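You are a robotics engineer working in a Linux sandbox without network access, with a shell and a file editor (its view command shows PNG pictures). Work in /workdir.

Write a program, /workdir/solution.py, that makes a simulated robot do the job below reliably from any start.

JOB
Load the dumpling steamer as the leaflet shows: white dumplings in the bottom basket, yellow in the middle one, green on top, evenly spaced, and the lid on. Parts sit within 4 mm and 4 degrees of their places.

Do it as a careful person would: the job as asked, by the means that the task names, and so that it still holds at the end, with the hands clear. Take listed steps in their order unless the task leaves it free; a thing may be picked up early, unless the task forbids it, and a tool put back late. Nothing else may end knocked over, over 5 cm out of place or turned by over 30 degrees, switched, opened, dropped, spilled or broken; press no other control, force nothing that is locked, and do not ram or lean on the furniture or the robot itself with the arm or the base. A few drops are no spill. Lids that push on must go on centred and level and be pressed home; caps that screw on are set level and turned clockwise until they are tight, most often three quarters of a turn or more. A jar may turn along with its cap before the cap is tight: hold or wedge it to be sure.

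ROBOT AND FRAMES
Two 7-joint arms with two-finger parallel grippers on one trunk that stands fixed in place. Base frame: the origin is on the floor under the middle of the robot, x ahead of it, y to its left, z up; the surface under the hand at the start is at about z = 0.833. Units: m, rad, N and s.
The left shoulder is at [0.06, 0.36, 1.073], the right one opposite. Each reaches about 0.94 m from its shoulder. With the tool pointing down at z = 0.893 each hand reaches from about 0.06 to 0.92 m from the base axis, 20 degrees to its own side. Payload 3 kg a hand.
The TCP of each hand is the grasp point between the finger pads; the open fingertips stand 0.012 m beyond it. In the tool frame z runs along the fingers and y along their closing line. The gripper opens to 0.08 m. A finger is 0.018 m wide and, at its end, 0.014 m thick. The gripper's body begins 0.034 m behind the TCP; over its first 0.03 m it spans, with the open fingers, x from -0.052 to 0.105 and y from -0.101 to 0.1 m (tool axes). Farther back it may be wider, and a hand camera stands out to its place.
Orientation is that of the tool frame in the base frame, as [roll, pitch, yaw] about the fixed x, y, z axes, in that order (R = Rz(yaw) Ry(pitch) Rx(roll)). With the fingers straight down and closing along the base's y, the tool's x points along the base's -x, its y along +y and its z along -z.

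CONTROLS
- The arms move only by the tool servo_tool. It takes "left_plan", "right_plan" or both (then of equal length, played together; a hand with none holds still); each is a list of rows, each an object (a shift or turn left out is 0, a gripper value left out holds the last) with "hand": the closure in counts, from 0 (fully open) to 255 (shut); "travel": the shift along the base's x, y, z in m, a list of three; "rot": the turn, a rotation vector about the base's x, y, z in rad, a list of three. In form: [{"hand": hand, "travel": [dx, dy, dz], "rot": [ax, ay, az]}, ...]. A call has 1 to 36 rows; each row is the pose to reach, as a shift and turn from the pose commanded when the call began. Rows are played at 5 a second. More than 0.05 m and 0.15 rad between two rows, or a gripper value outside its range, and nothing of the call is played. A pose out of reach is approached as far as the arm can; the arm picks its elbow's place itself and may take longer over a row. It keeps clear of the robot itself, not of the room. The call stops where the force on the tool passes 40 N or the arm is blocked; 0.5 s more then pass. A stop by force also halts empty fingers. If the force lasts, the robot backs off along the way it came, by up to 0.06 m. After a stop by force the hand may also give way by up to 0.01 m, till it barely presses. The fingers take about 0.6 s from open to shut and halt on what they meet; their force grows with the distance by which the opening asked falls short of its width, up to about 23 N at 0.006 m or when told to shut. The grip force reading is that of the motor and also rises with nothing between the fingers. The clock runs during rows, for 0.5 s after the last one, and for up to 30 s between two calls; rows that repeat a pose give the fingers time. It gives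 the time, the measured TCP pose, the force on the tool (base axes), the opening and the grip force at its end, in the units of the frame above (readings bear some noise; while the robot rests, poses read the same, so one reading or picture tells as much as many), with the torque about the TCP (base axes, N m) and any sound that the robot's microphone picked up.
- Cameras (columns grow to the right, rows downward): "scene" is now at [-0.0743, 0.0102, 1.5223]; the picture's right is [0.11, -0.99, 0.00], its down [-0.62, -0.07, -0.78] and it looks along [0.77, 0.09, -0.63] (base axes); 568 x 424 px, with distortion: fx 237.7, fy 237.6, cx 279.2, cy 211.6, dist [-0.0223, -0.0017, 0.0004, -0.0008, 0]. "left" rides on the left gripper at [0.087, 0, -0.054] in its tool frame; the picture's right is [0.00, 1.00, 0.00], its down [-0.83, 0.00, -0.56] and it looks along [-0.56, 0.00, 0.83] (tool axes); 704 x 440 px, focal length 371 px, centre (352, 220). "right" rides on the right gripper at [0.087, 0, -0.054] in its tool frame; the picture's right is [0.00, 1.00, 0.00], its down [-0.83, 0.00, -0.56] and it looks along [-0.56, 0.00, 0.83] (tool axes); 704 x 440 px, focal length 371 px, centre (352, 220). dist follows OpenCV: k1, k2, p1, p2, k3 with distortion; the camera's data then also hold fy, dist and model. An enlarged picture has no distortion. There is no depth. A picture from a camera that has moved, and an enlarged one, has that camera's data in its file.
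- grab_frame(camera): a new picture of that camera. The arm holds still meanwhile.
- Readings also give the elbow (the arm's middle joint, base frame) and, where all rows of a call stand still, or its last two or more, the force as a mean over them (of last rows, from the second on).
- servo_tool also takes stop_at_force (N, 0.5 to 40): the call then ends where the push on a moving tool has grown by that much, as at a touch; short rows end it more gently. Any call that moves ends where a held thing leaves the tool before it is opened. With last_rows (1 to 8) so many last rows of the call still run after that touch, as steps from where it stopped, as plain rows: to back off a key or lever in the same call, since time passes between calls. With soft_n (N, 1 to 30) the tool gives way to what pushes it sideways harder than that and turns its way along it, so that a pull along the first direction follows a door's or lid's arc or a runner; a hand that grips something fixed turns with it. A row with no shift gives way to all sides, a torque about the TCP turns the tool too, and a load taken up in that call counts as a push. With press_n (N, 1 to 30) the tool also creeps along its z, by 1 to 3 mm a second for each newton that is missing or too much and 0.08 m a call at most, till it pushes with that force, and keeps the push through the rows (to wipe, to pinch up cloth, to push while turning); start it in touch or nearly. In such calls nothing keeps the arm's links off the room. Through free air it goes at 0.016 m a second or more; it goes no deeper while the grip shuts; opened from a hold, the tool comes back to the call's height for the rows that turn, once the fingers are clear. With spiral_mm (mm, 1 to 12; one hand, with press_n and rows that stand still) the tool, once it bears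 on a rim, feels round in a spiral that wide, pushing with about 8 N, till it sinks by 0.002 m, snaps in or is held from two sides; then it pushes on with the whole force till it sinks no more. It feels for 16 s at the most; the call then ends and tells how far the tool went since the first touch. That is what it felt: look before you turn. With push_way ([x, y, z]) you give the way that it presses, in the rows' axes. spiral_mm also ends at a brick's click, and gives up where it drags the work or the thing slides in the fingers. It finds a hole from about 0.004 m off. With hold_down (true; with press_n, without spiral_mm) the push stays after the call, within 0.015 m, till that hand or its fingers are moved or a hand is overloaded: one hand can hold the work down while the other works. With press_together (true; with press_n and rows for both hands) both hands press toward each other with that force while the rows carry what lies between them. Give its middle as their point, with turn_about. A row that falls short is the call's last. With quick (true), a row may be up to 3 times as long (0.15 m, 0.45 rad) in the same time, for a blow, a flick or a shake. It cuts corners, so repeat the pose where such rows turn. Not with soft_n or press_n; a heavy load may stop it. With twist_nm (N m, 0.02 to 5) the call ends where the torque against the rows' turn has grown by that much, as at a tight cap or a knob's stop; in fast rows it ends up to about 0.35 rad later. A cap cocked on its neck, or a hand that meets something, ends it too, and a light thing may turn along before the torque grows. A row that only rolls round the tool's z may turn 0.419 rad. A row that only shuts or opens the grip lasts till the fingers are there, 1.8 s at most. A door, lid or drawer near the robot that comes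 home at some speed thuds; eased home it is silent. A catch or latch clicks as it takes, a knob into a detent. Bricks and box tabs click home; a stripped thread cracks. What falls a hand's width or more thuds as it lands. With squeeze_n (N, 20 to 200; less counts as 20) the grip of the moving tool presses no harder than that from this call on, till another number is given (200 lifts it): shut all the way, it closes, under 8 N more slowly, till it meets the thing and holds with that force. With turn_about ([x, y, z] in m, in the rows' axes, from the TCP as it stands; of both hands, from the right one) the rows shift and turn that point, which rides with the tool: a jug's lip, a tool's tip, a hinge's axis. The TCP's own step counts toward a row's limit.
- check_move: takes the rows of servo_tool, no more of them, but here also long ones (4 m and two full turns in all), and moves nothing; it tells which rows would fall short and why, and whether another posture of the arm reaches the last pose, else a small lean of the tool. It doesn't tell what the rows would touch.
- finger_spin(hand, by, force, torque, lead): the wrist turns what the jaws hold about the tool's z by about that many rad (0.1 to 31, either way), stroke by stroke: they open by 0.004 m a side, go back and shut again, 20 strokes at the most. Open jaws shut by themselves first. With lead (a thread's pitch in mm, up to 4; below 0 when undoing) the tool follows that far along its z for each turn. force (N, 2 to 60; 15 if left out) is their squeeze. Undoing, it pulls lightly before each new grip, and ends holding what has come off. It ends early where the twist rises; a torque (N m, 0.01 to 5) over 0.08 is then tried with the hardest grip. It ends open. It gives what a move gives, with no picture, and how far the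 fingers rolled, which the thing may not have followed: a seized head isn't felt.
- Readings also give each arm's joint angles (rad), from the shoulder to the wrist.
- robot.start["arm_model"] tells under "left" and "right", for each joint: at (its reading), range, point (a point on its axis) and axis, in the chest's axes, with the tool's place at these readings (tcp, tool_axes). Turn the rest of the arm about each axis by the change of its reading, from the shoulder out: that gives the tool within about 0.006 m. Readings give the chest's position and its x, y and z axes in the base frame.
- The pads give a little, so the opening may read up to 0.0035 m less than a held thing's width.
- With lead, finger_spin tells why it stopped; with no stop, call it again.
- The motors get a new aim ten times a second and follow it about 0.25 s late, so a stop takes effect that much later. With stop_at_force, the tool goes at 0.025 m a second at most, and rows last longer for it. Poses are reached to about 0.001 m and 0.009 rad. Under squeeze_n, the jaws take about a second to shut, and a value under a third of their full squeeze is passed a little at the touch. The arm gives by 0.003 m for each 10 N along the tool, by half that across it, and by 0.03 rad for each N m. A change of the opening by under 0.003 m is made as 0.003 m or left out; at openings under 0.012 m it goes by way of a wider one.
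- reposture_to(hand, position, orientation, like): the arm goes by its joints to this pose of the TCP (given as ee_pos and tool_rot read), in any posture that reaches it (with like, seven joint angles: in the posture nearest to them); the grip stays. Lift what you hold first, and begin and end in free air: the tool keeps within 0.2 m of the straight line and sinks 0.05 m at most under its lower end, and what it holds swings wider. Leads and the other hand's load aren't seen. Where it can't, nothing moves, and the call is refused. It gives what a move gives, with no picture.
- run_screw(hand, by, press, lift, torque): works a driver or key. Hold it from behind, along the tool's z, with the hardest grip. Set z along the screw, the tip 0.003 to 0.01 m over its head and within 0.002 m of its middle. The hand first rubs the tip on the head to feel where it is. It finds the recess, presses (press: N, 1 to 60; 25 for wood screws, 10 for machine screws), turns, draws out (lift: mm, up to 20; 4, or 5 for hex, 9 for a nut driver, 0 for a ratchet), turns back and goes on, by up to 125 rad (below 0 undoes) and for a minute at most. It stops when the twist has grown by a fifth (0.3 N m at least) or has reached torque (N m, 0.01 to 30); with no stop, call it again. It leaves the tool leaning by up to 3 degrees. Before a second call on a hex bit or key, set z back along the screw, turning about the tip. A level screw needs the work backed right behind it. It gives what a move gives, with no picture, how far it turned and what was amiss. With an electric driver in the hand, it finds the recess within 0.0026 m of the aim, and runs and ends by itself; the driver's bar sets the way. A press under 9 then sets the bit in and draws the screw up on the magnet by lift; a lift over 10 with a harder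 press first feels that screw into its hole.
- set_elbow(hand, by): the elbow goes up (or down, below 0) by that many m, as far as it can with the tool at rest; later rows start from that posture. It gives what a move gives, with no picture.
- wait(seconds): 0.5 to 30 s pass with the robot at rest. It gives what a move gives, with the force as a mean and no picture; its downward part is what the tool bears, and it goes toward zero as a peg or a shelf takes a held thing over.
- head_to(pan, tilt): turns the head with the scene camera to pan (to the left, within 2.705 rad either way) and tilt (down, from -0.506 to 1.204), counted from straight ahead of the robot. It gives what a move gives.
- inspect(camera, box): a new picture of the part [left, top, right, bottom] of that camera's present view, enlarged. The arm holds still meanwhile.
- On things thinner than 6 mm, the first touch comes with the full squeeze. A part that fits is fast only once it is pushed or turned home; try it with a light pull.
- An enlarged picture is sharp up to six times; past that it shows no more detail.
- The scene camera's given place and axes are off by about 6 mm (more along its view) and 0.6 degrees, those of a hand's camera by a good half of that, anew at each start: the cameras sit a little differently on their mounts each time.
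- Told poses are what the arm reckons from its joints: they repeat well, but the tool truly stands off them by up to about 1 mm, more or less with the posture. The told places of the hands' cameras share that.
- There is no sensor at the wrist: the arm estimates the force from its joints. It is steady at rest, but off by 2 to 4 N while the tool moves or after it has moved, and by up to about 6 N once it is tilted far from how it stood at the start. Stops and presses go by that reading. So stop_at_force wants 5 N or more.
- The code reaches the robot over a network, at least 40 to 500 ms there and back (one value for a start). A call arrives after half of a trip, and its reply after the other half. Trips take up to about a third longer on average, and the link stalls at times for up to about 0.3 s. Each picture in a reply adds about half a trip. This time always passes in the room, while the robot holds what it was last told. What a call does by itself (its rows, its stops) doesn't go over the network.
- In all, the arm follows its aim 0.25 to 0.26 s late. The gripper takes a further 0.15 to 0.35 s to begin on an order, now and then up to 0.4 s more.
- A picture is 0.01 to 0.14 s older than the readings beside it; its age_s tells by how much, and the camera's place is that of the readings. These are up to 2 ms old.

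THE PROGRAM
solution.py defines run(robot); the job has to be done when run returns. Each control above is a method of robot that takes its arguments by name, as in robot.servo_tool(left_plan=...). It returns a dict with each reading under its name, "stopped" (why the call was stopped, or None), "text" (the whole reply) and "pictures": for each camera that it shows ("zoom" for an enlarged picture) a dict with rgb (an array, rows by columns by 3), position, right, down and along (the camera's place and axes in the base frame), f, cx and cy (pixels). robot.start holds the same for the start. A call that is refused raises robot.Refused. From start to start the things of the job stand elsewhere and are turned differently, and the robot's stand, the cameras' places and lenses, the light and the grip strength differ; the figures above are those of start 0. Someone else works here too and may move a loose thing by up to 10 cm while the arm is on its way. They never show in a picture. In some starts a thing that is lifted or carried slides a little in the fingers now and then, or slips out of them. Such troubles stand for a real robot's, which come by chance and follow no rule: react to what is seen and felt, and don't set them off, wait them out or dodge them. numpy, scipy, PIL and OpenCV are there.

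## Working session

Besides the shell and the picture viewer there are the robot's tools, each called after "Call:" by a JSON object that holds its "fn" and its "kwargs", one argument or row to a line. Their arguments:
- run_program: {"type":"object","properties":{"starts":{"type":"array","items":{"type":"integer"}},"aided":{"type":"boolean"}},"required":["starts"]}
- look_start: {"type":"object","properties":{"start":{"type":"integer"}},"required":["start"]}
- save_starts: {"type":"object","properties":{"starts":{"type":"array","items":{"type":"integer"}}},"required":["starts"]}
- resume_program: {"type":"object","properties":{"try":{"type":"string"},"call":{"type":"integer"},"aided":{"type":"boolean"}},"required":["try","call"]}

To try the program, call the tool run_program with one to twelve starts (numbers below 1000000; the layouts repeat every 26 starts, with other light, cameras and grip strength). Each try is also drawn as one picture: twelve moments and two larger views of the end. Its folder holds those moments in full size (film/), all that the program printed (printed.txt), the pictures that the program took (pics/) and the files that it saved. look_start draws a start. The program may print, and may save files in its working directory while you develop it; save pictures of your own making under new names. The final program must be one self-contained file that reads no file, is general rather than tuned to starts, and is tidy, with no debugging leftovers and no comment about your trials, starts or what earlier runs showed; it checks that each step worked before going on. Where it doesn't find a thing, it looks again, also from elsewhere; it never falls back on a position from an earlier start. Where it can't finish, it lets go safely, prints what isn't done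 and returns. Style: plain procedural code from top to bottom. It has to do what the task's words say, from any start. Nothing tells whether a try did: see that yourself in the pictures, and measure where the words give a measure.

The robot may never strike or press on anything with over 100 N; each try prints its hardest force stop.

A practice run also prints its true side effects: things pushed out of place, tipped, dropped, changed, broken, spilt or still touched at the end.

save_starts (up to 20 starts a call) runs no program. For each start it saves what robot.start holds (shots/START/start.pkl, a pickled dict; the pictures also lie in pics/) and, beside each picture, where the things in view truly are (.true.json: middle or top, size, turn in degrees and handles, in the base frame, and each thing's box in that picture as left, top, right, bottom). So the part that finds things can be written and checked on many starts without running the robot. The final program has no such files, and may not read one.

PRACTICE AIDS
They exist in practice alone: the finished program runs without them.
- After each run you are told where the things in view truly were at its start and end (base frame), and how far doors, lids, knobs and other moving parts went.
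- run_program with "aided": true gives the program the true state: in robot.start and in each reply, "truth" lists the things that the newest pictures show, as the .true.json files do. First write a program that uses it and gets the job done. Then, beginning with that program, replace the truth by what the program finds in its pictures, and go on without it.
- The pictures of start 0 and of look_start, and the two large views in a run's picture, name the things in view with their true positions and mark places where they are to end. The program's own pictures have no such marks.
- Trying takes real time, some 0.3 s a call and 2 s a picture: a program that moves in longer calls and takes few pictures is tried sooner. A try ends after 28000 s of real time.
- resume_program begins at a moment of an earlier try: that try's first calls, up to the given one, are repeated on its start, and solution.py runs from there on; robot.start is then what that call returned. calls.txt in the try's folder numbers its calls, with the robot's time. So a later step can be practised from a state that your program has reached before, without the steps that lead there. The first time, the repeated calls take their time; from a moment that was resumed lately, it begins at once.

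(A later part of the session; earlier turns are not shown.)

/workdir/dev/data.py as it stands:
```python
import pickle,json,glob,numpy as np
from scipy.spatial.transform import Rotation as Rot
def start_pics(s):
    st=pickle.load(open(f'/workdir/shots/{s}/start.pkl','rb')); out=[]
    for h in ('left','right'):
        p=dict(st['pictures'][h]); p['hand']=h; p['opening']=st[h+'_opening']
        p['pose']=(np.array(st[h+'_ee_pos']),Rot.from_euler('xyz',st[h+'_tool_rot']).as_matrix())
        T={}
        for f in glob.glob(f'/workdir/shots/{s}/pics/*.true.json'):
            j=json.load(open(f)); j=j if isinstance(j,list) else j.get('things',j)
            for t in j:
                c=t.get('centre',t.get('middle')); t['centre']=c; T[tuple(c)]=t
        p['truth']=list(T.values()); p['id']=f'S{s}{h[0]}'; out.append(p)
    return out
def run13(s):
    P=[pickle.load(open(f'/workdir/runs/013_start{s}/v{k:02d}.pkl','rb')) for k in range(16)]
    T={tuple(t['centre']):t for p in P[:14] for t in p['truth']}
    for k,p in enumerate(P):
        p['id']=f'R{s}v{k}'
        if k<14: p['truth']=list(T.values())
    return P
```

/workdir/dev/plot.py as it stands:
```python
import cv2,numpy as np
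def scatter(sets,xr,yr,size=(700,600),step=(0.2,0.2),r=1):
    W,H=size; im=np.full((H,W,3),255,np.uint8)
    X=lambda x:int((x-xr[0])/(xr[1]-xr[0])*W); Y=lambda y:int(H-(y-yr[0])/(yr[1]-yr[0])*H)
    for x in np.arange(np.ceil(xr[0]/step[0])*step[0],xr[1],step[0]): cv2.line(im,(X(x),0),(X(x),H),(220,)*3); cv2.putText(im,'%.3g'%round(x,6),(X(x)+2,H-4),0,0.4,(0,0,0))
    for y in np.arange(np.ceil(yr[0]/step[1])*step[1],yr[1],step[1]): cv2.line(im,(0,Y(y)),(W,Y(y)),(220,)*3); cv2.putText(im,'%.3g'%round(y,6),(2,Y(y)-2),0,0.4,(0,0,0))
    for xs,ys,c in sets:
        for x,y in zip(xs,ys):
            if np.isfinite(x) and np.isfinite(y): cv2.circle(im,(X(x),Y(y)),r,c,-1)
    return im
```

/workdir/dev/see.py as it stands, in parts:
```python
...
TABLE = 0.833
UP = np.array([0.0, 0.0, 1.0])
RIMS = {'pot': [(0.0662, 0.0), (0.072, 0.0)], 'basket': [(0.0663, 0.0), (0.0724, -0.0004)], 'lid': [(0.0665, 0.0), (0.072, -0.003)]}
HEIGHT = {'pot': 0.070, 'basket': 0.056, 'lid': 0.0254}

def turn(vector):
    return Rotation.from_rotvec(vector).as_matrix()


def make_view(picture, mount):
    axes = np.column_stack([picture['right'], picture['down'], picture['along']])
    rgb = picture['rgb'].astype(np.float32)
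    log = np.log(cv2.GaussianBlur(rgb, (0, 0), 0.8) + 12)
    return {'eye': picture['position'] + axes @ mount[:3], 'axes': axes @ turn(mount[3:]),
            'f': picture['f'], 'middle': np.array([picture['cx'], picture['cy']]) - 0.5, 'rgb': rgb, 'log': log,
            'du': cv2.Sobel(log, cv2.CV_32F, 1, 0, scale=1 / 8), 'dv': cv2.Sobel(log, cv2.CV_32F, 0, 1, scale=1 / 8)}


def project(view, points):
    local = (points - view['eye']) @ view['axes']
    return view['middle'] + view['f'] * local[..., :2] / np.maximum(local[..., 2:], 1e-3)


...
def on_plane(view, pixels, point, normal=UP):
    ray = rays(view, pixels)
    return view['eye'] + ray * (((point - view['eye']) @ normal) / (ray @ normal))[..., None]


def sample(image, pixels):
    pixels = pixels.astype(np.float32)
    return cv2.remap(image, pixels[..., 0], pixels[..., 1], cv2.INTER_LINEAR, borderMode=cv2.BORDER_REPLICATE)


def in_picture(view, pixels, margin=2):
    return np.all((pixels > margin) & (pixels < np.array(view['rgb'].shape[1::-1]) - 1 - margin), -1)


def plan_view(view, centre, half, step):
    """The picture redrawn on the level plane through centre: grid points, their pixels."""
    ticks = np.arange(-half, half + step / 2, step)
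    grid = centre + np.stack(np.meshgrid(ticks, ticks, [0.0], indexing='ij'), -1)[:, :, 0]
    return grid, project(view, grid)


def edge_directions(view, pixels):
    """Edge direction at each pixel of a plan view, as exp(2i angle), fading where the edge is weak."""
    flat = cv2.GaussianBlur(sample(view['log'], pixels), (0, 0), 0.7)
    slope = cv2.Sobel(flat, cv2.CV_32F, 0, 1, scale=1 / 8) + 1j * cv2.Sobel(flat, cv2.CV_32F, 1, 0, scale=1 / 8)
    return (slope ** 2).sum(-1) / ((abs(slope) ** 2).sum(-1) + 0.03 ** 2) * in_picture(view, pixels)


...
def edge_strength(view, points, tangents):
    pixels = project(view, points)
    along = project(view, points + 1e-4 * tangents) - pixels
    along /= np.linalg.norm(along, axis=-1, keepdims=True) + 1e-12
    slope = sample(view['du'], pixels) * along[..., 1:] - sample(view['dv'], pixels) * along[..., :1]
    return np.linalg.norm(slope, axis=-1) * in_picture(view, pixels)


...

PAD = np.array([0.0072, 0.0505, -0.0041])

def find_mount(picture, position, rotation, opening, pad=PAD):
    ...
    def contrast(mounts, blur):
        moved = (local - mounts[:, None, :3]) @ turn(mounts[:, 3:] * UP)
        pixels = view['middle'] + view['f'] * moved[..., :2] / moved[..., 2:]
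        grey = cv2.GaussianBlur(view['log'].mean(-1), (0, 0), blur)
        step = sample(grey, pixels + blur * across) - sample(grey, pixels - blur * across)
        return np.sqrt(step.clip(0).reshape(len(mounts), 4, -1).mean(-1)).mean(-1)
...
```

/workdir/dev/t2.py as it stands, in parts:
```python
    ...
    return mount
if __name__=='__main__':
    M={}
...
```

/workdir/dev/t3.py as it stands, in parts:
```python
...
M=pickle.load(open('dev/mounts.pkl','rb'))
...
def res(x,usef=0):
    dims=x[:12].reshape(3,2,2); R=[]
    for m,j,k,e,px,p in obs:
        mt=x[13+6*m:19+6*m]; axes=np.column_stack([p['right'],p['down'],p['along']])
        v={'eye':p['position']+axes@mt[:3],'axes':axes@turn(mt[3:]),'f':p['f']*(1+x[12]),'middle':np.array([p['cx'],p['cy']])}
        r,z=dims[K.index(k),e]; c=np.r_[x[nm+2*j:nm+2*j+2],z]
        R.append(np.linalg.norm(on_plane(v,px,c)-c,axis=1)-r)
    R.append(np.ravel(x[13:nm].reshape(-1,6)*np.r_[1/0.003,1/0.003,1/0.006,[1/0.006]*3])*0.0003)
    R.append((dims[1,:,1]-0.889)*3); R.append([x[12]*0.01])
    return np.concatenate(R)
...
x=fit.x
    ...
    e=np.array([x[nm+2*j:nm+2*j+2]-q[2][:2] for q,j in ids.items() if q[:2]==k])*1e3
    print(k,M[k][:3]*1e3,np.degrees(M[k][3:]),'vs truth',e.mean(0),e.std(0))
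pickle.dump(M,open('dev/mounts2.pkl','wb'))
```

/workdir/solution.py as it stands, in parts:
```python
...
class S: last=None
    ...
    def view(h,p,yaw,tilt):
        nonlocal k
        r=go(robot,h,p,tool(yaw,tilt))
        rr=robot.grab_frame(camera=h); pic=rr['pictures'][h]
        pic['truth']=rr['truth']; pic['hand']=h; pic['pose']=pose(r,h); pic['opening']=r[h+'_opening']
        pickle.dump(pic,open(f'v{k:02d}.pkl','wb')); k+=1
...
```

View /workdir/scratch/m.png

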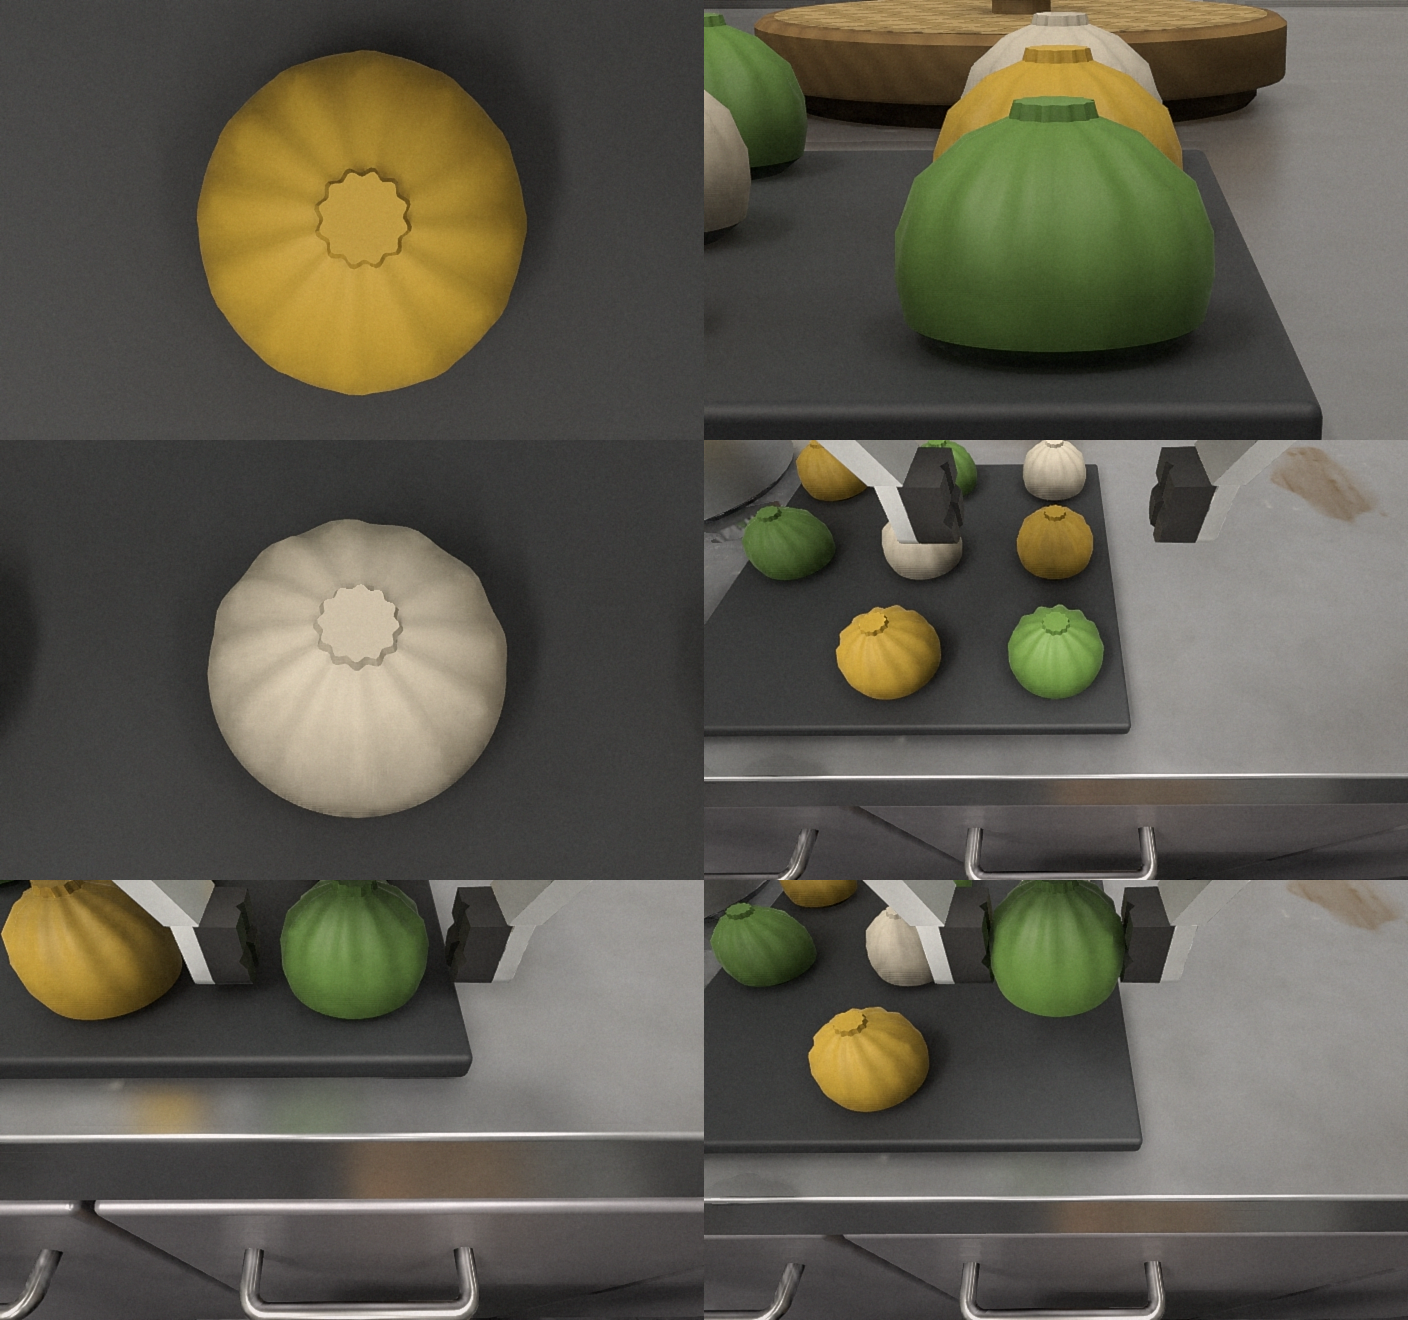

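```bash
cd /workdir; cat >> dev/see.py <<'EOF'


# Dumpling: (radius, height over the waist) from the base to the crown.
PROFILE = np.array([(0.0160, -0.009), (0.0178, -0.005), (0.0185, 0.0), (0.0172, 0.006), (0.0132, 0.012), (0.0055, 0.0175), (0.005, 0.019)])
WAIST = 0.009


def upright(axis):
    """Rotations that take the vertical to the given axes by the shortest way."""
    hinge = np.cross(UP, axis)
    size = np.linalg.norm(hinge, axis=-1, keepdims=True) + 1e-9
    return turn(hinge / size * np.arctan2(size, axis[..., 2:]))


def dumpling_peaks(view, centre, half, step=0.0015):
    grid, pixels = plan_view(view, centre, half, step)
    edges = edge_directions(view, pixels)
    edges = cv2.GaussianBlur(np.dstack([edges.real, edges.imag]), (0, 0), 0.0007 / step)
    away = (grid - view['eye']) @ [1, 1j, 0] / (view['eye'][2] - centre[2])
    long, wide = np.hypot(0.018, 0.0135 * abs(away)) / step, 0.018 / step
    away /= abs(away) + 1e-9
    index = np.indices(away.shape)
    score = 0
    for t in np.linspace(0, 2 * np.pi, 24, endpoint=False):
        spot = index[0] + 1j * index[1] + away * (long * np.cos(t) + 1j * wide * np.sin(t))
        normal = np.exp(2j * np.angle(away * (np.cos(t) / long + 1j * np.sin(t) / wide)))
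        score += (sample(edges, np.dstack([spot.imag, spot.real])) @ [1, 1j] / normal).real / 24
    peaks = (score == maximum_filter(score, int(0.024 / step))) & (score > 0.2) & in_picture(view, pixels)
    order = np.argsort(-score[peaks])
    return grid[peaks][order], score[peaks][order]


def fit_outline(view, waist, axis, height_slack, profile=PROFILE):
    angle = np.linspace(0, 2 * np.pi, 60, endpoint=False)
    normals = np.column_stack([np.cos(angle), np.sin(angle)])
    body = np.concatenate([np.column_stack([r * normals, np.full(60, h)]) for r, h in profile]) @ upright(axis).T
    expected = waist[2]
    for width in (0.004, 0.002, 0.0012):
        scale = view['f'] / ((waist - view['eye']) @ view['axes'][:, 2])
        outline = body[(project(view, waist + body) @ normals.T).argmax(0)]
        shifts = np.linspace(-1, 1, 41) * max(width * scale, 2)
        pixels = project(view, waist + outline)[:, None] + normals[:, None] * shifts[:, None]
        slope = sample(view['du'], pixels) * normals[:, None, :1] + sample(view['dv'], pixels) * normals[:, None, 1:]
        power = np.linalg.norm(slope, axis=-1) * in_picture(view, pixels)
        best = power.argmax(1)
        rows = np.flatnonzero((best > 0) & (best < 40) & (power.max(1) > 0.02))
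        if len(rows) < 15:
            return waist, 0.0
        seen = pixels[rows, best[rows]]

        def misses(point):
            gaps = ((project(view, point + outline[rows]) - seen) * normals[rows]).sum(1) / scale
            return np.r_[gaps / np.sqrt(1 + (gaps / 0.0006) ** 2), (point[2] - expected) / height_slack * 0.001]
        fit = least_squares(misses, waist, x_scale=0.001)
        waist = fit.x
    return waist, np.sum(abs(fit.fun[:-1]) < 0.00045) / 60


def pleats(view, middle, axes):
    """For each trial axis, the twelve-fold wave of brightness round it, as a complex amplitude."""
    angle = np.linspace(0, 2 * np.pi, 60, endpoint=False)
    spokes = np.column_stack([np.cos(angle), np.sin(angle), 0 * angle])
    skin = np.concatenate([r * spokes + h * UP for r, h in ((0.0172, 0.0035), (0.0152, 0.0068), (0.0125, 0.010), (0.009, 0.0127))])
    skin = skin @ upright(axes).transpose(0, 2, 1)
    sight = view['eye'] - middle - skin
    facing = (skin * sight).sum(-1) / np.linalg.norm(skin, axis=-1) / np.linalg.norm(sight, axis=-1)
    pixels = project(view, middle + skin)
    weight = ((facing - 0.35) * in_picture(view, pixels)).clip(0, 0.3)
    light = sample(view['log'], pixels).mean(-1).reshape(len(axes), 4, 60)
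    ripple = (light - sum(np.roll(light, k, -1) for k in range(-2, 3)) / 5).reshape(len(axes), -1).clip(-0.04, 0.04)
    return (weight * ripple) @ np.exp(12j * np.tile(angle, 4)) / np.sqrt((weight * ripple ** 2).sum(1) * (weight.sum(1) + 10) + 1e-9)


def find_axis(view, waist, axis):
    count = np.arange(2500) + 0.5
    rise = 1 - 2 * count / len(count)
    axes = np.column_stack([np.sqrt(1 - rise ** 2) * np.cos(2.39996 * count), np.sqrt(1 - rise ** 2) * np.sin(2.39996 * count), rise])
    middle = waist + 0.0025 * axis
    wave = pleats(view, middle, axes)
    ticks = np.arange(-4, 5) * 0.015
    axes = np.stack(np.meshgrid(ticks, ticks, [1.0]), -1).reshape(-1, 3) @ upright(axes[abs(wave).argmax()]).T
    axes /= np.linalg.norm(axes, axis=1, keepdims=True)
    wave = pleats(view, middle, axes)
    best = abs(wave).argmax()
    return axes[best], wave[best]


def tint(view, centre, radius):
    ticks = np.linspace(-radius, radius, 7)
    patch = centre + np.stack(np.meshgrid(ticks, ticks, [0.0]), -1).reshape(1, -1, 3) @ view['axes'].T
    log, rgb = view['log'][::4, ::4], view['rgb'][::4, ::4]
    grey = np.median(log[(rgb.max(-1) < 245) & (rgb.min(-1) > 70) & (np.ptp(log, axis=-1) < 0.3)], 0)
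    r, g, b = np.median(sample(view['log'], project(view, patch))[0], 0) - grey
    return np.array([g, r - g, g - b])
EOF
cat > dev/t7.py <<'EOF'
import sys,pickle,time,numpy as np
sys.path.insert(0,'dev')
from see import *
np.set_printoptions(precision=2,suppress=True,linewidth=200)
V=pickle.load(open('dev/views.pkl','rb'))
R=[]
for p,m in V:
    if p['hand']=='left' and p['id'][0]=='S': continue
    v=make_view(p,m); t0=time.time()
    pk,sc=dumpling_peaks(v,np.array([0.78,-0.1,TABLE+0.018]),0.3)
    T=[t for t in p['truth'] if t['name'].endswith('dumpling')]; used=set()
    for c,q in zip(pk,sc):
        if q<0.3: continue
        w,sup=fit_outline(v,c-[0,0,0.003],UP,0.006)
        ax,wave=find_axis(v,w,UP)
        t=min(T,key=lambda t:np.linalg.norm(np.array(t['centre'][:2])-c[:2])); ok=np.linalg.norm(np.array(t['centre'][:2])-c[:2])<0.012
        if ok: used.add(id(t))
        R.append(dict(id=p['id'],c=c,q=q,w=w,sup=sup,ax=ax,wave=wave,t=t if ok else None,tint=tint(v,c,0.008),dist=np.linalg.norm(c-v['eye']),eye=v['eye'],px=project(v,c)))
    for t in T:
        px=project(v,np.array(t['centre']))
        if id(t) not in used and in_picture(v,px,25) and px[1]<300 and p['hand']=='right': print('miss',p['id'],t['name'],t['centre'],px)
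print(time.time()-t0)
pickle.dump(R,open('dev/dres.pkl','wb'))
EOF
time python3 dev/t7.py; cat > dev/t8.py <<'EOF'
import sys,pickle,numpy as np
sys.path.insert(0,'dev')
from plot import scatter
from PIL import Image
np.set_printoptions(precision=2,suppress=True,linewidth=200)
R=pickle.load(open('dev/dres.pkl','rb'))
col={'white':(0,0,0),'yellow':(255,170,0),'green':(0,160,0),None:(255,0,255)}
G={k:[r for r in R if (r['t'] and r['t']['name'].split()[0])==k] for k in col}
def S(fx,fy,xr,yr,step): return scatter([([fx(r) for r in G[k]],[fy(r) for r in G[k]],col[k]) for k in col],xr,yr,(700,450),step,2)
tilt=lambda r:np.degrees(np.arccos(r['ax'][2]))
Image.fromarray(np.vstack([np.hstack([S(lambda r:r['q'],lambda r:r['sup'],(0.25,1),(0,1.05),(0.1,0.1)),S(lambda r:r['sup'],lambda r:abs(r['wave']),(0,1.05),(0,0.8),(0.1,0.1))]),
 np.hstack([S(lambda r:r['dist'],lambda r:(r['w'][2]-r['t']['centre'][2]+0.005)*1e3 if r['t'] else np.nan,(0.1,0.7),(-10,10),(0.1,2)),S(lambda r:r['dist'],lambda r:tilt(r)-r['t']['tilt'] if r['t'] else np.nan,(0.1,0.7),(-20,40),(0.1,5))])])).save('scratch/m.png')
EOF
python3 dev/t8.py
```

```text
1.3489232063293457
real	9m1.950s
user	15m18.907s
sys	0m43.420s
```

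View /workdir/scratch/m.png

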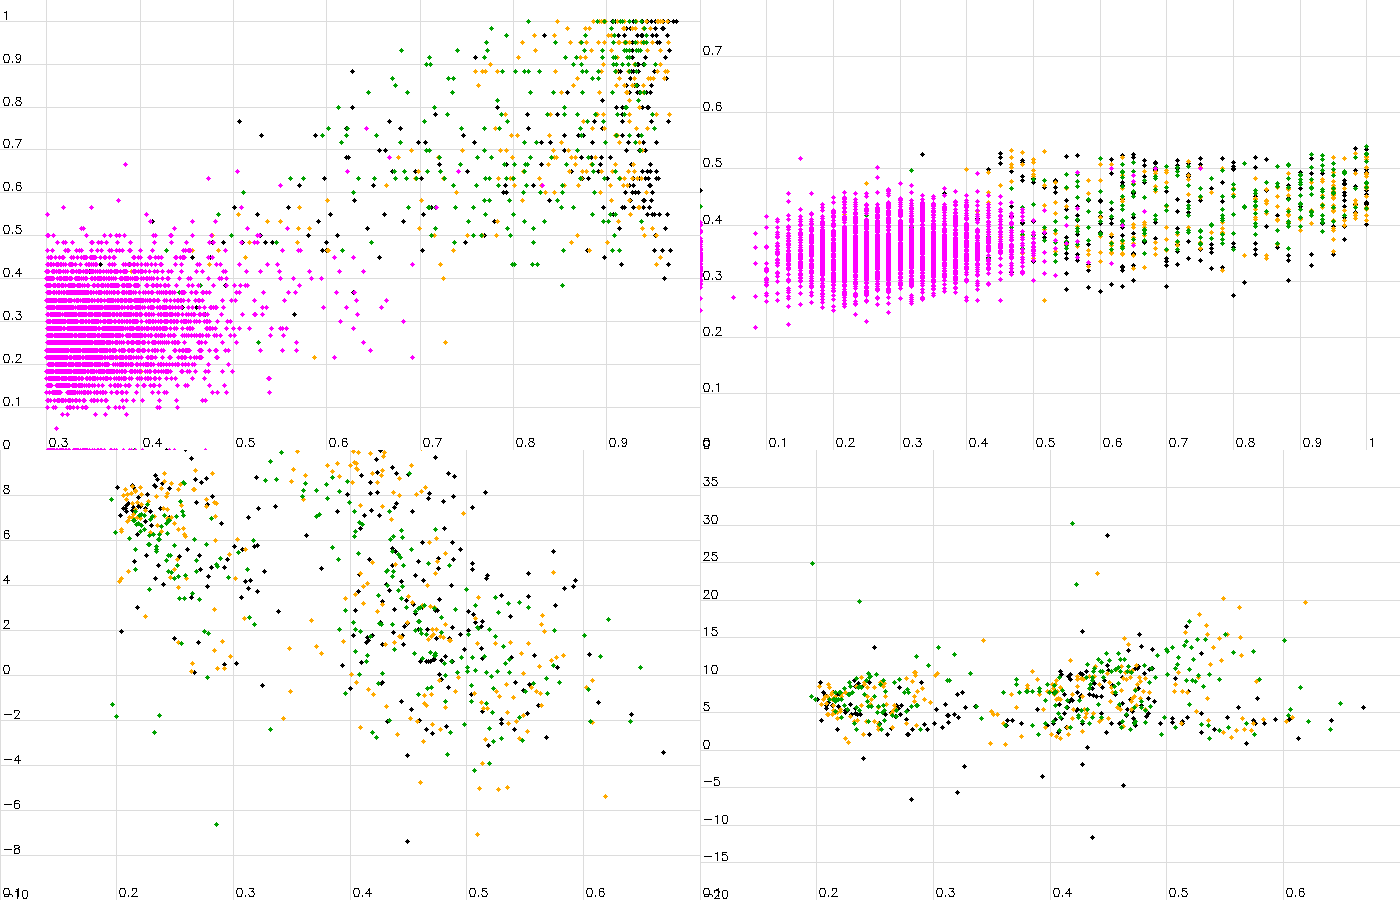

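```bash
cd /workdir; export OMP_NUM_THREADS=1 OPENBLAS_NUM_THREADS=1; cat > dev/t9.py <<'EOF'
import sys,pickle,time,numpy as np
sys.path.insert(0,'dev')
from see import *
from plot import scatter
from PIL import Image
np.set_printoptions(precision=2,suppress=True,linewidth=200)
V={p['id']:(p,m) for p,m in pickle.load(open('dev/views.pkl','rb'))}
R=[r for r in pickle.load(open('dev/dres.pkl','rb')) if r['t'] and r['q']>0.85 and r['dist']<0.33 and r['t']['tilt']==0 and abs(r['t']['centre'][2]-0.855)<0.001]
print(len(R))
ang=np.linspace(0,2*np.pi,60,endpoint=False); N=np.column_stack([np.cos(ang),np.sin(ang)])
def body(profile): return np.concatenate([np.column_stack([r*N,np.full(60,h)]) for r,h in profile])
obs=[];views={}
for r in R:
    v=views.setdefault(r['id'],None) or make_view(*V[r['id']]); views[r['id']]=v
    B=body(PROFILE); w=r['w']; scale=v['f']/((w-v['eye'])@v['axes'][:,2])
    out=B[(project(v,w+B)@N.T).argmax(0)]; sh=np.linspace(-1,1,81)*0.0025*scale
    px=project(v,w+out)[:,None]+N[:,None]*sh[:,None]
    sl=sample(v['du'],px)*N[:,None,:1]+sample(v['dv'],px)*N[:,None,1:]
    pw=np.linalg.norm(sl,axis=-1)*in_picture(v,px); seen=px[np.arange(60),pw.argmax(1)]
    w0=on_plane(v,project(v,w),np.array([0,0,0.85]))
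    obs.append((v,seen,w0,r['t']['centre'],r['id']))
H=np.array([-0.009,-0.005,0,0.004,0.008,0.012,0.016,0.019])
x0=np.array([0.016,0.0178,0.0185,0.018,0.016,0.0132,0.008,0.005])
def res(x,ret=False):
    B=body(np.column_stack([x,H])); out=[];E=[]
    for v,seen,w0,c,_ in obs:
        w=w0.copy(); scale=v['f']/((w-v['eye'])@v['axes'][:,2])
        o=B[(project(v,w+B)@N.T).argmax(0)]
        g=((project(v,w+o)-seen)*N).sum(1)/scale
        J=np.column_stack([((project(v,w+o+e*1e-4)-project(v,w+o))*N).sum(1)/scale/1e-4 for e in np.eye(3)[:2]])
        d=np.linalg.lstsq(J,-g,rcond=None)[0]; out.append(g+J@d); E.append(w[:2]+d-c[:2])
    return (np.array(out),np.array(E)) if ret else np.r_[np.concatenate(out),(x-x0)*0.1]
fit=least_squares(res,x0,loss='soft_l1',f_scale=0.0003,x_scale=0.001,diff_step=0.003)
print('r',fit.x*1e3,'h',H*1e3+9); o,E=res(fit.x,True); print('rms',np.median(abs(o))*1e3); print('by direction',o.mean(0)[::3]*1e3)
for i in sorted({o[4] for o in obs})[:40]:
    e=E[[o[4]==i for o in obs]]*1e3; print(i,len(e),e.mean(0),e.std(0))
EOF
time python3 dev/t9.py
```

```text
132
r [15.28 18.33 19.22 18.78 17.46 13.9   8.    5.65] h [ 0.  4.  9. 13. 17. 21. 25. 28.]
rms 0.18092670810541686
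by direction [-0.03 -0.01 -0.03  0.08  0.03 -0.04  0.04  0.09 -0.08 -0.1   0.01  0.02  0.07  0.04  0.11 -0.07 -0.04  0.02  0.05 -0.02]
R14v10 4 [ 1.82 -0.46] [0.82 0.54]
R14v11 4 [ 1.88 -0.06] [0.56 0.52]
R14v12 1 [0.49 0.71] [0. 0.]
R14v8 7 [0.53 0.23] [0.66 0.67]
R14v9 4 [-0.27  0.22] [0.69 0.5 ]
R1v10 5 [-1.21  1.34] [0.31 0.12]
R1v11 3 [-2.4   1.03] [0.17 0.13]
R1v12 3 [-2.57  0.42] [0.28 0.05]
R1v8 5 [-0.43  0.48] [0.16 0.27]
R1v9 6 [-1.1  -0.38] [0.26 0.1 ]
R21v10 4 [1.48 0.21] [0.69 0.3 ]
R21v11 4 [1.49 1.05] [0.2  0.25]
R21v12 3 [0.52 1.78] [0.01 0.3 ]
R21v8 9 [-1.07 -0.76] [0.46 0.42]
R21v9 5 [-0.65  0.9 ] [0.38 0.44]
R24v10 3 [ 0.84 -0.1 ] [0.19 0.42]
R24v11 2 [ 0.2  -0.31] [0.03 0.  ]
R24v12 1 [-0.09 -0.39] [0. 0.]
R24v8 7 [ 0.87 -0.95] [0.54 0.39]
R24v9 4 [ 0.28 -0.86] [0.38 0.43]
R4v10 5 [ 0.46 -0.08] [0.33 0.25]
R4v11 2 [ 0.27 -0.7 ] [0.32 0.21]
R4v12 1 [-0.21 -1.16] [0. 0.]
R4v8 8 [ 0.92 -0.11] [0.47 0.4 ]
R4v9 6 [ 0.67 -0.28] [0.26 0.35]
R7v1 1 [2.76 1.04] [0. 0.]
R7v10 5 [0.51 0.96] [0.22 0.48]
R7v11 4 [-0.04  1.25] [0.15 0.33]
R7v12 2 [-0.95  1.24] [0.05 0.44]
R7v8 9 [ 0.04 -0.69] [0.31 0.5 ]
R7v9 5 [-0.09 -0.35] [0.48 0.21]
real	0m4.600s
user	0m3.817s
sys	0m0.686s
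```

```bash
cd /workdir; export OMP_NUM_THREADS=1 OPENBLAS_NUM_THREADS=1; python3 - <<'EOF'
s=open('dev/see.py').read()
old=s[s.index("    log = np.log(cv2.GaussianBlur"):s.index("def project")]
new='''    smooth = cv2.GaussianBlur(rgb, (0, 0), 0.8)
    level = 8 * (cv2.GaussianBlur(rgb.mean(-1), (0, 0), 10)[..., None] + 12)
    return {'eye': picture['position'] + axes @ mount[:3], 'axes': axes @ turn(mount[3:]),
            'f': picture['f'], 'middle': np.array([picture['cx'], picture['cy']]) - 0.5, 'rgb': rgb, 'log': np.log(smooth + 12),
            'du': cv2.Sobel(smooth, cv2.CV_32F, 1, 0) / level, 'dv': cv2.Sobel(smooth, cv2.CV_32F, 0, 1) / level}


'''
s=s.replace(old,new)
s=s.replace("grey = cv2.GaussianBlur(view['log'].mean(-1), (0, 0), blur)","grey = cv2.GaussianBlur(view['rgb'].mean(-1) / 255, (0, 0), blur)")
open('dev/see.py','w').write(s)
s=open('dev/t3.py').read()
s=s.replace("R.append([x[12]*0.01])","R.append([x[12]*10])").replace("print(k,M[k][:3]*1e3","0 and print(k,M[k][:3]*1e3")
open('dev/t3.py','w').write(s)
EOF
python3 dev/t2.py >/dev/null; python3 dev/t3.py; python3 dev/t9.py | head -4
```

```text
dims (r,h) mm
[[[66.39 69.65]
  [71.85 69.81]]

 [[66.41 55.97]
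  [72.23 55.72]]

 [[66.55 24.89]
  [72.1  22.07]]] f 8.311572220323263e-06 med 0.26974992618348376
132
r [15.17 18.24 19.14 18.67 17.26 13.85  8.    5.59] h [ 0.  4.  9. 13. 17. 21. 25. 28.]
rms 0.1825992006377462
by direction [ 0.02  0.    0.02  0.1   0.07 -0.02  0.06  0.09 -0.06 -0.04 -0.01  0.03  0.1   0.11  0.04 -0.04 -0.02  0.04  0.04  0.02]
```

```bash
cd /workdir; export OMP_NUM_THREADS=1 OPENBLAS_NUM_THREADS=1; python3 - <<'EOF'
s=open('dev/see.py').read()
import re
s=re.sub(r"PROFILE = .*","PROFILE = np.array([(0.0152, -0.009), (0.0182, -0.005), (0.0191, 0.0), (0.0187, 0.004), (0.0173, 0.008), (0.0138, 0.012), (0.0056, 0.019)])",s)
s=re.sub(r"RIMS = .*","RIMS = {'pot': [(0.0663, 0.0), (0.0718, 0.0)], 'basket': [(0.0664, 0.0), (0.0722, -0.0003)], 'lid': [(0.0665, 0.0), (0.0721, -0.0028)]}",s)
s=s.replace("'lid': 0.0254}","'lid': 0.025}")
open('dev/see.py','w').write(s)
EOF
python3 dev/t2.py >/dev/null; python3 dev/t5.py | grep pad; cat > dev/t10.py <<'EOF'
import sys,pickle,time,numpy as np
sys.path.insert(0,'dev')
from see import *
from PIL import Image
np.set_printoptions(precision=2,suppress=True,linewidth=200)
V={p['id']:(p,m) for p,m in pickle.load(open('dev/views.pkl','rb'))}
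R=[r for r in pickle.load(open('dev/dres.pkl','rb')) if r['t'] and r['q']>0.85 and r['dist']<0.23 and r['t']['tilt']==0]
rng=np.random.default_rng(1); ims=[]
for i in rng.permutation(len(R))[:16]:
    r=R[i]; v=make_view(*V[r['id']]); w,sup=fit_outline(v,np.r_[r['c'][:2],r['t']['centre'][2]-0.005],UP,0.0002)
    a=np.radians(r['t']['yaw'])+np.linspace(0,2*np.pi,360,endpoint=False)[None]
    rr=np.linspace(0,0.0185,75)[:,None]; hh=np.where(rr<0.005,0.019,np.interp(rr,[0.005,0.009,0.0134,0.0168,0.0185],[0.0168,0.015,0.012,0.008,0.002]))
    P=w+np.stack([rr*np.cos(a),rr*np.sin(a),hh+0*a],-1)
    g=sample(v['log'],project(v,P)).mean(-1); g=g-cv2.blur(np.hstack([g,g,g]),(30,1))[:,360:720]
    im=np.clip(128+g*1500,0,255).astype(np.uint8); im[:4,::30]=255
    ims.append(np.hstack([cv2.cvtColor(im,cv2.COLOR_GRAY2RGB),sample(v['rgb'],project(v,w)+np.stack(np.meshgrid(np.arange(75),np.arange(75)),-1)*1.1-41).astype(np.uint8)]))
Image.fromarray(np.vstack([np.hstack(ims[i:i+2]) for i in range(0,16,2)])).resize((1392,960)).save('scratch/m.png')
EOF
python3 dev/t10.py
```

```text
pad [ 7.2 50.5 -4.1] mean diff [-0.36  0.19 -0.25] sd [0.92 0.9  0.61]
pad [ 7.22 50.5  -3.79] mean diff [-0.36  0.01 -0.01] sd [0.91 0.92 0.6 ]
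pad [ 7.22 50.5  -3.78] mean diff [-0.36 -0.   -0.01] sd [0.92 0.9  0.6 ]
```

View /workdir/scratch/m.png

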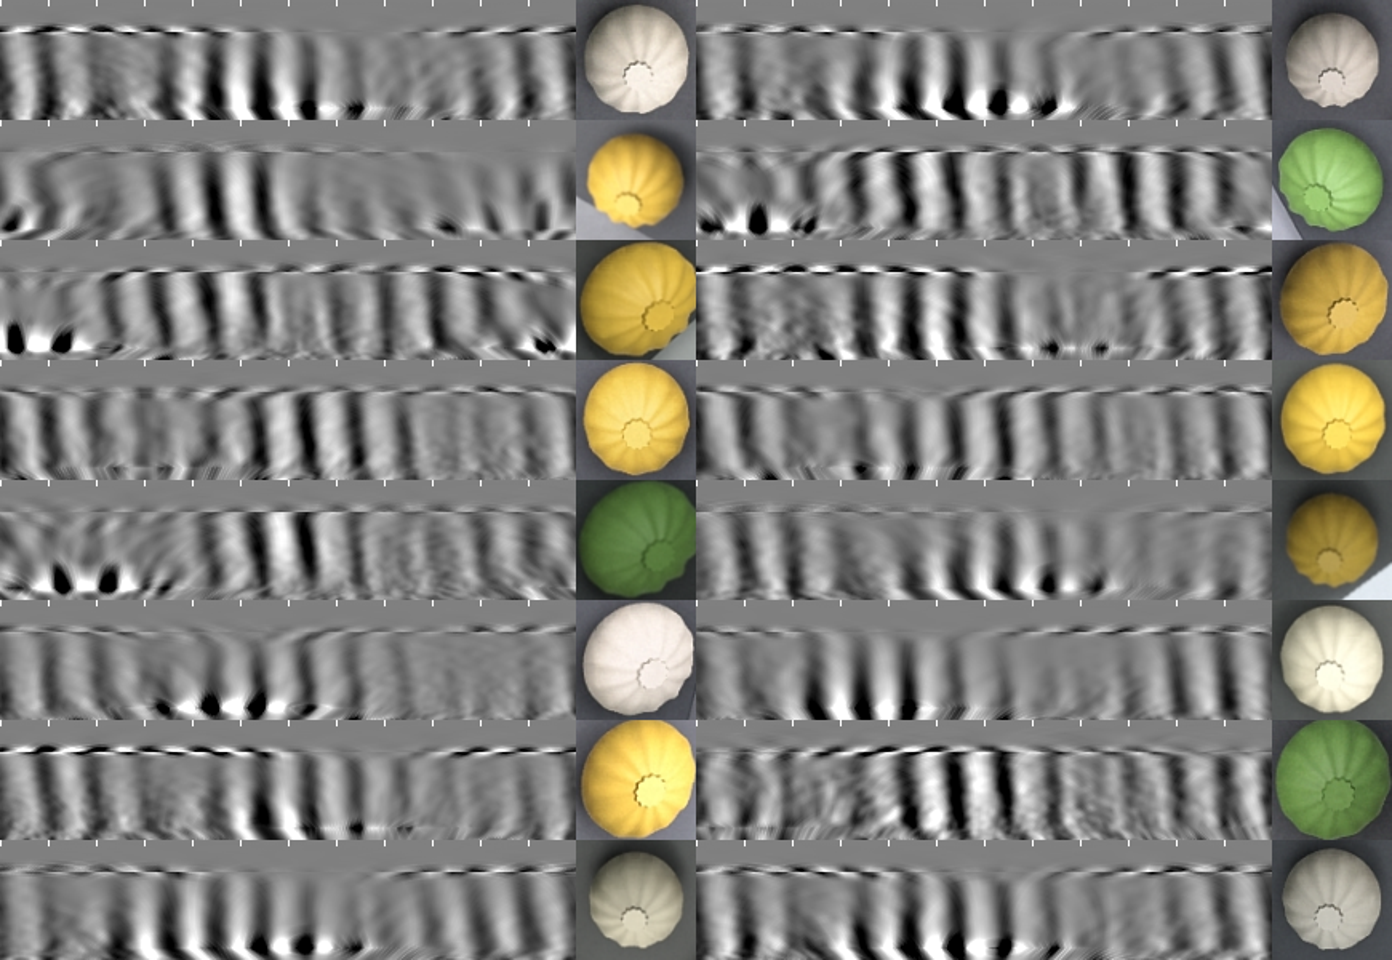

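```bash
cd /workdir; export OMP_NUM_THREADS=1 OPENBLAS_NUM_THREADS=1; python3 - <<'EOF'
s=open('dev/see.py').read()
s=s.replace("PAD = np.array([0.0072, 0.0505, -0.0041])","PAD = np.array([0.0072, 0.0505, -0.0038])")
old=s[s.index("def pleats("):s.index("def tint(")]
new='''def crown_score(view, middle, axes):
    """For each trial axis, how much the picture looks like a flat crown with pleats that run away from it."""
    frames = upright(axes).transpose(0, 2, 1)
    angle = np.linspace(0, 2 * np.pi, 36, endpoint=False)
    out = np.column_stack([np.cos(angle), np.sin(angle), 0 * angle])
    radial, round_about = out @ frames, np.cross(UP, out) @ frames

    def edges(radius, height, tangents):
        power = edge_strength(view, middle + radius * radial + height * axes[:, None], tangents)
        return (power / (power + 0.02)).mean(1)
    score = np.maximum(edges(0.0050, 0.0162, round_about), edges(0.0055, 0.0156, round_about))
    score -= edges(0.0025, 0.0165, round_about) / 2 + edges(0.0025, 0.0165, radial) / 2
    for radius, height in ((0.008, 0.013), (0.0105, 0.0115)):
        score += (edges(radius, height, radial - 0.6 * axes[:, None]) - edges(radius, height, round_about)) / 2
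    return score


def find_axis(view, waist, axis):
    middle = waist + 0.0025 * axis
    best = (view['eye'] - middle) / np.linalg.norm(view['eye'] - middle)
    for spacing, count in ((0.06, 22), (0.015, 4)):
        ticks = np.arange(-count, count + 1) * spacing
        leans = np.stack(np.meshgrid(ticks, ticks, [0.0]), -1).reshape(-1, 3)
        axes = turn(leans[np.linalg.norm(leans, axis=1) < 1.35])[:, :, 2] @ upright(best).T
        score = crown_score(view, middle, axes)
        best = axes[score.argmax()]
    return best, score.max()


'''
s=s.replace(old,new)
open('dev/see.py','w').write(s)
s=open('dev/t6.py').read()
s=s[:s.index("col={")]
open('dev/t6.py','w').write(s)
s=open('dev/t7.py').read()
s=s.replace("if q<0.3: continue","if q<0.45: continue")
s=s.replace("if p['hand']=='left' and p['id'][0]=='S': continue","if p['hand']=='left' and p['id'][-2:] not in ('v1','v3','v4'): continue")
s=s.replace("        ax,wave=find_axis(v,w,UP)\n","        ax,wave=find_axis(v,w,UP)\n        w2,sup2=fit_outline(v,w+0.0025*(UP-ax),ax,0.006); ax2,_=find_axis(v,w2,ax)\n").replace("R.append(dict(","R.append(dict(w2=w2,sup2=sup2,ax2=ax2,")
open('dev/t7.py','w').write(s)
EOF
python3 dev/t6.py | tail -1; time python3 dev/t7.py; python3 dev/t8.py
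```

```text
mean [-0.52  0.68  0.03 -0.04  0.54] sd [2.43 2.15 4.55 0.25 0.04] min [-6.8  -4.   -9.2  -0.5   0.45] max [ 3.9   5.   10.7   0.6   0.63]
0.6794717311859131
real	3m4.609s
user	3m2.169s
sys	0m1.271s
```

View /workdir/scratch/m.png

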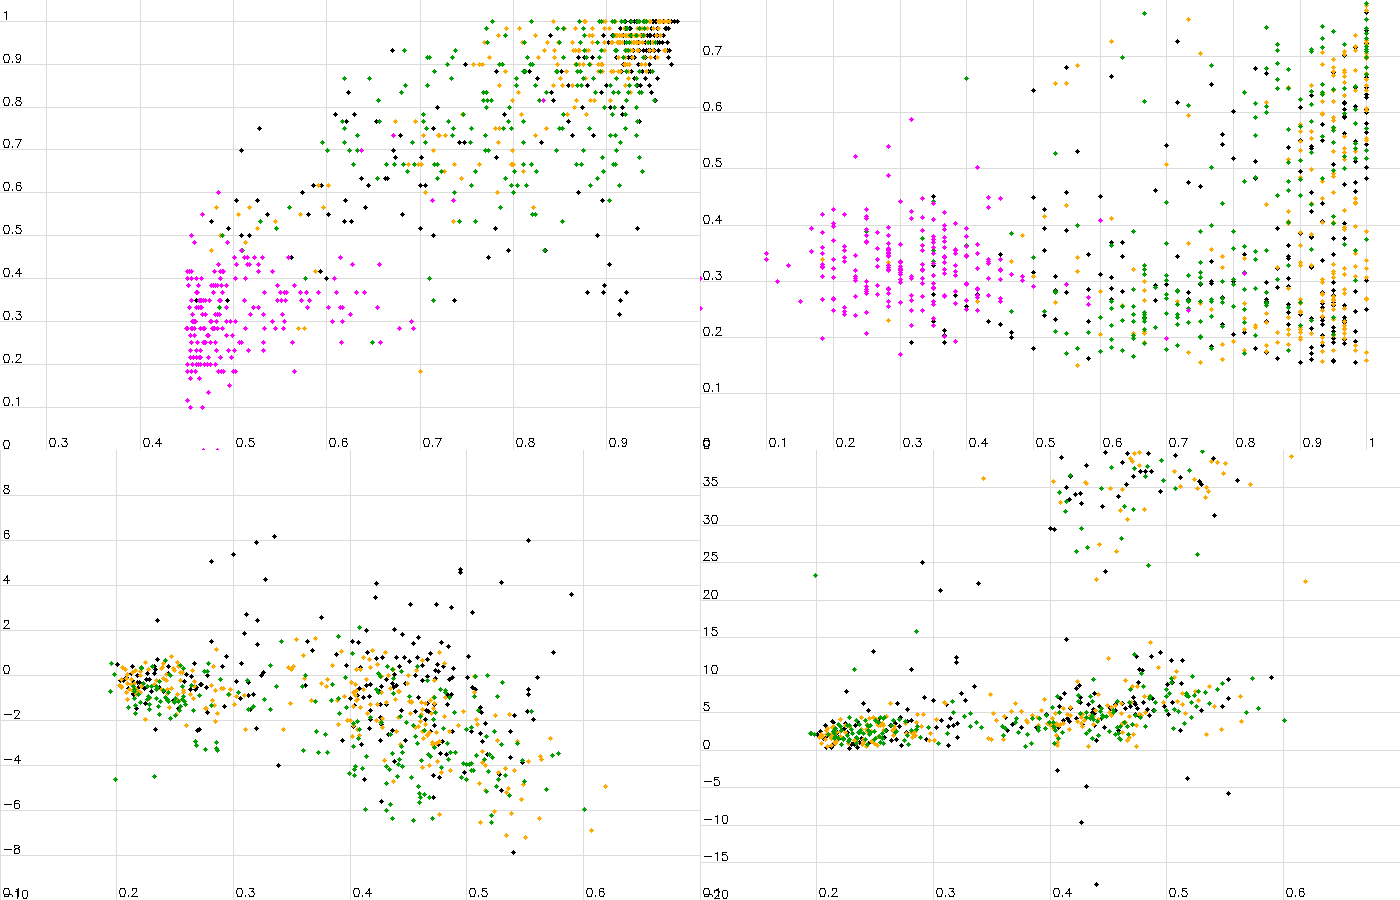

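```bash
cd /workdir; export OMP_NUM_THREADS=1 OPENBLAS_NUM_THREADS=1; cat > dev/t11.py <<'EOF'
import sys,pickle,time,numpy as np
sys.path.insert(0,'dev')
from see import *
from PIL import Image
np.set_printoptions(precision=2,suppress=True,linewidth=200)
V={p['id']:(p,m) for p,m in pickle.load(open('dev/views.pkl','rb'))}
R=pickle.load(open('dev/dres.pkl','rb'))
ang=np.linspace(0,2*np.pi,60,endpoint=False); N=np.column_stack([np.cos(ang),np.sin(ang)])
B=np.concatenate([np.column_stack([r*N,np.full(60,h)]) for r,h in PROFILE])
def tile(r,w,ax,txt):
    v=make_view(*V[r['id']]); c=project(v,r['c']); k=v['f']/((r['c']-v['eye'])@v['axes'][:,2])*0.064/170
    im=sample(v['rgb'],c+(np.stack(np.meshgrid(np.arange(170),np.arange(170)),-1)-85)*k).astype(np.uint8).copy()
    b=B@upright(ax).T; o=b[(project(v,w+b)@N.T).argmax(0)]
    for u in np.r_[project(v,w+o),project(v,w+b[-60::5])]: cv2.circle(im,tuple(np.round((u-c)/k+85).astype(int)),1,(255,0,0),-1)
    cv2.putText(im,txt,(2,10),0,0.36,(0,0,255)); cv2.putText(im,r['id'],(2,165),0,0.36,(0,0,255)); return im
def sheet(ims):
    ims=ims[:48]; ims+=[ims[0]*0]*(-len(ims)%8)
    Image.fromarray(np.vstack([np.hstack(ims[i:i+8]) for i in range(0,len(ims),8)])).save('scratch/m.png')
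if __name__=='__main__':
    A=[r for r in R if r['t'] and r['t']['centre'][2]<0.8545 and r['dist']<0.36][:24]
    F=sorted([r for r in R if not r['t']],key=lambda r:-r['q'])[:24]
    sheet([tile(r,r['w2'],r['ax2'],'q%.2f s%.2f z%.0f t%.0f/%s'%(r['q'],r['sup2'],(r['w2'][2]-TABLE-0.009)*1e3,np.degrees(np.arccos(r['ax2'][2])),r['t'] and r['t']['tilt'])) for r in A+F])
EOF
python3 dev/t11.py
```

```text
(no output)
```

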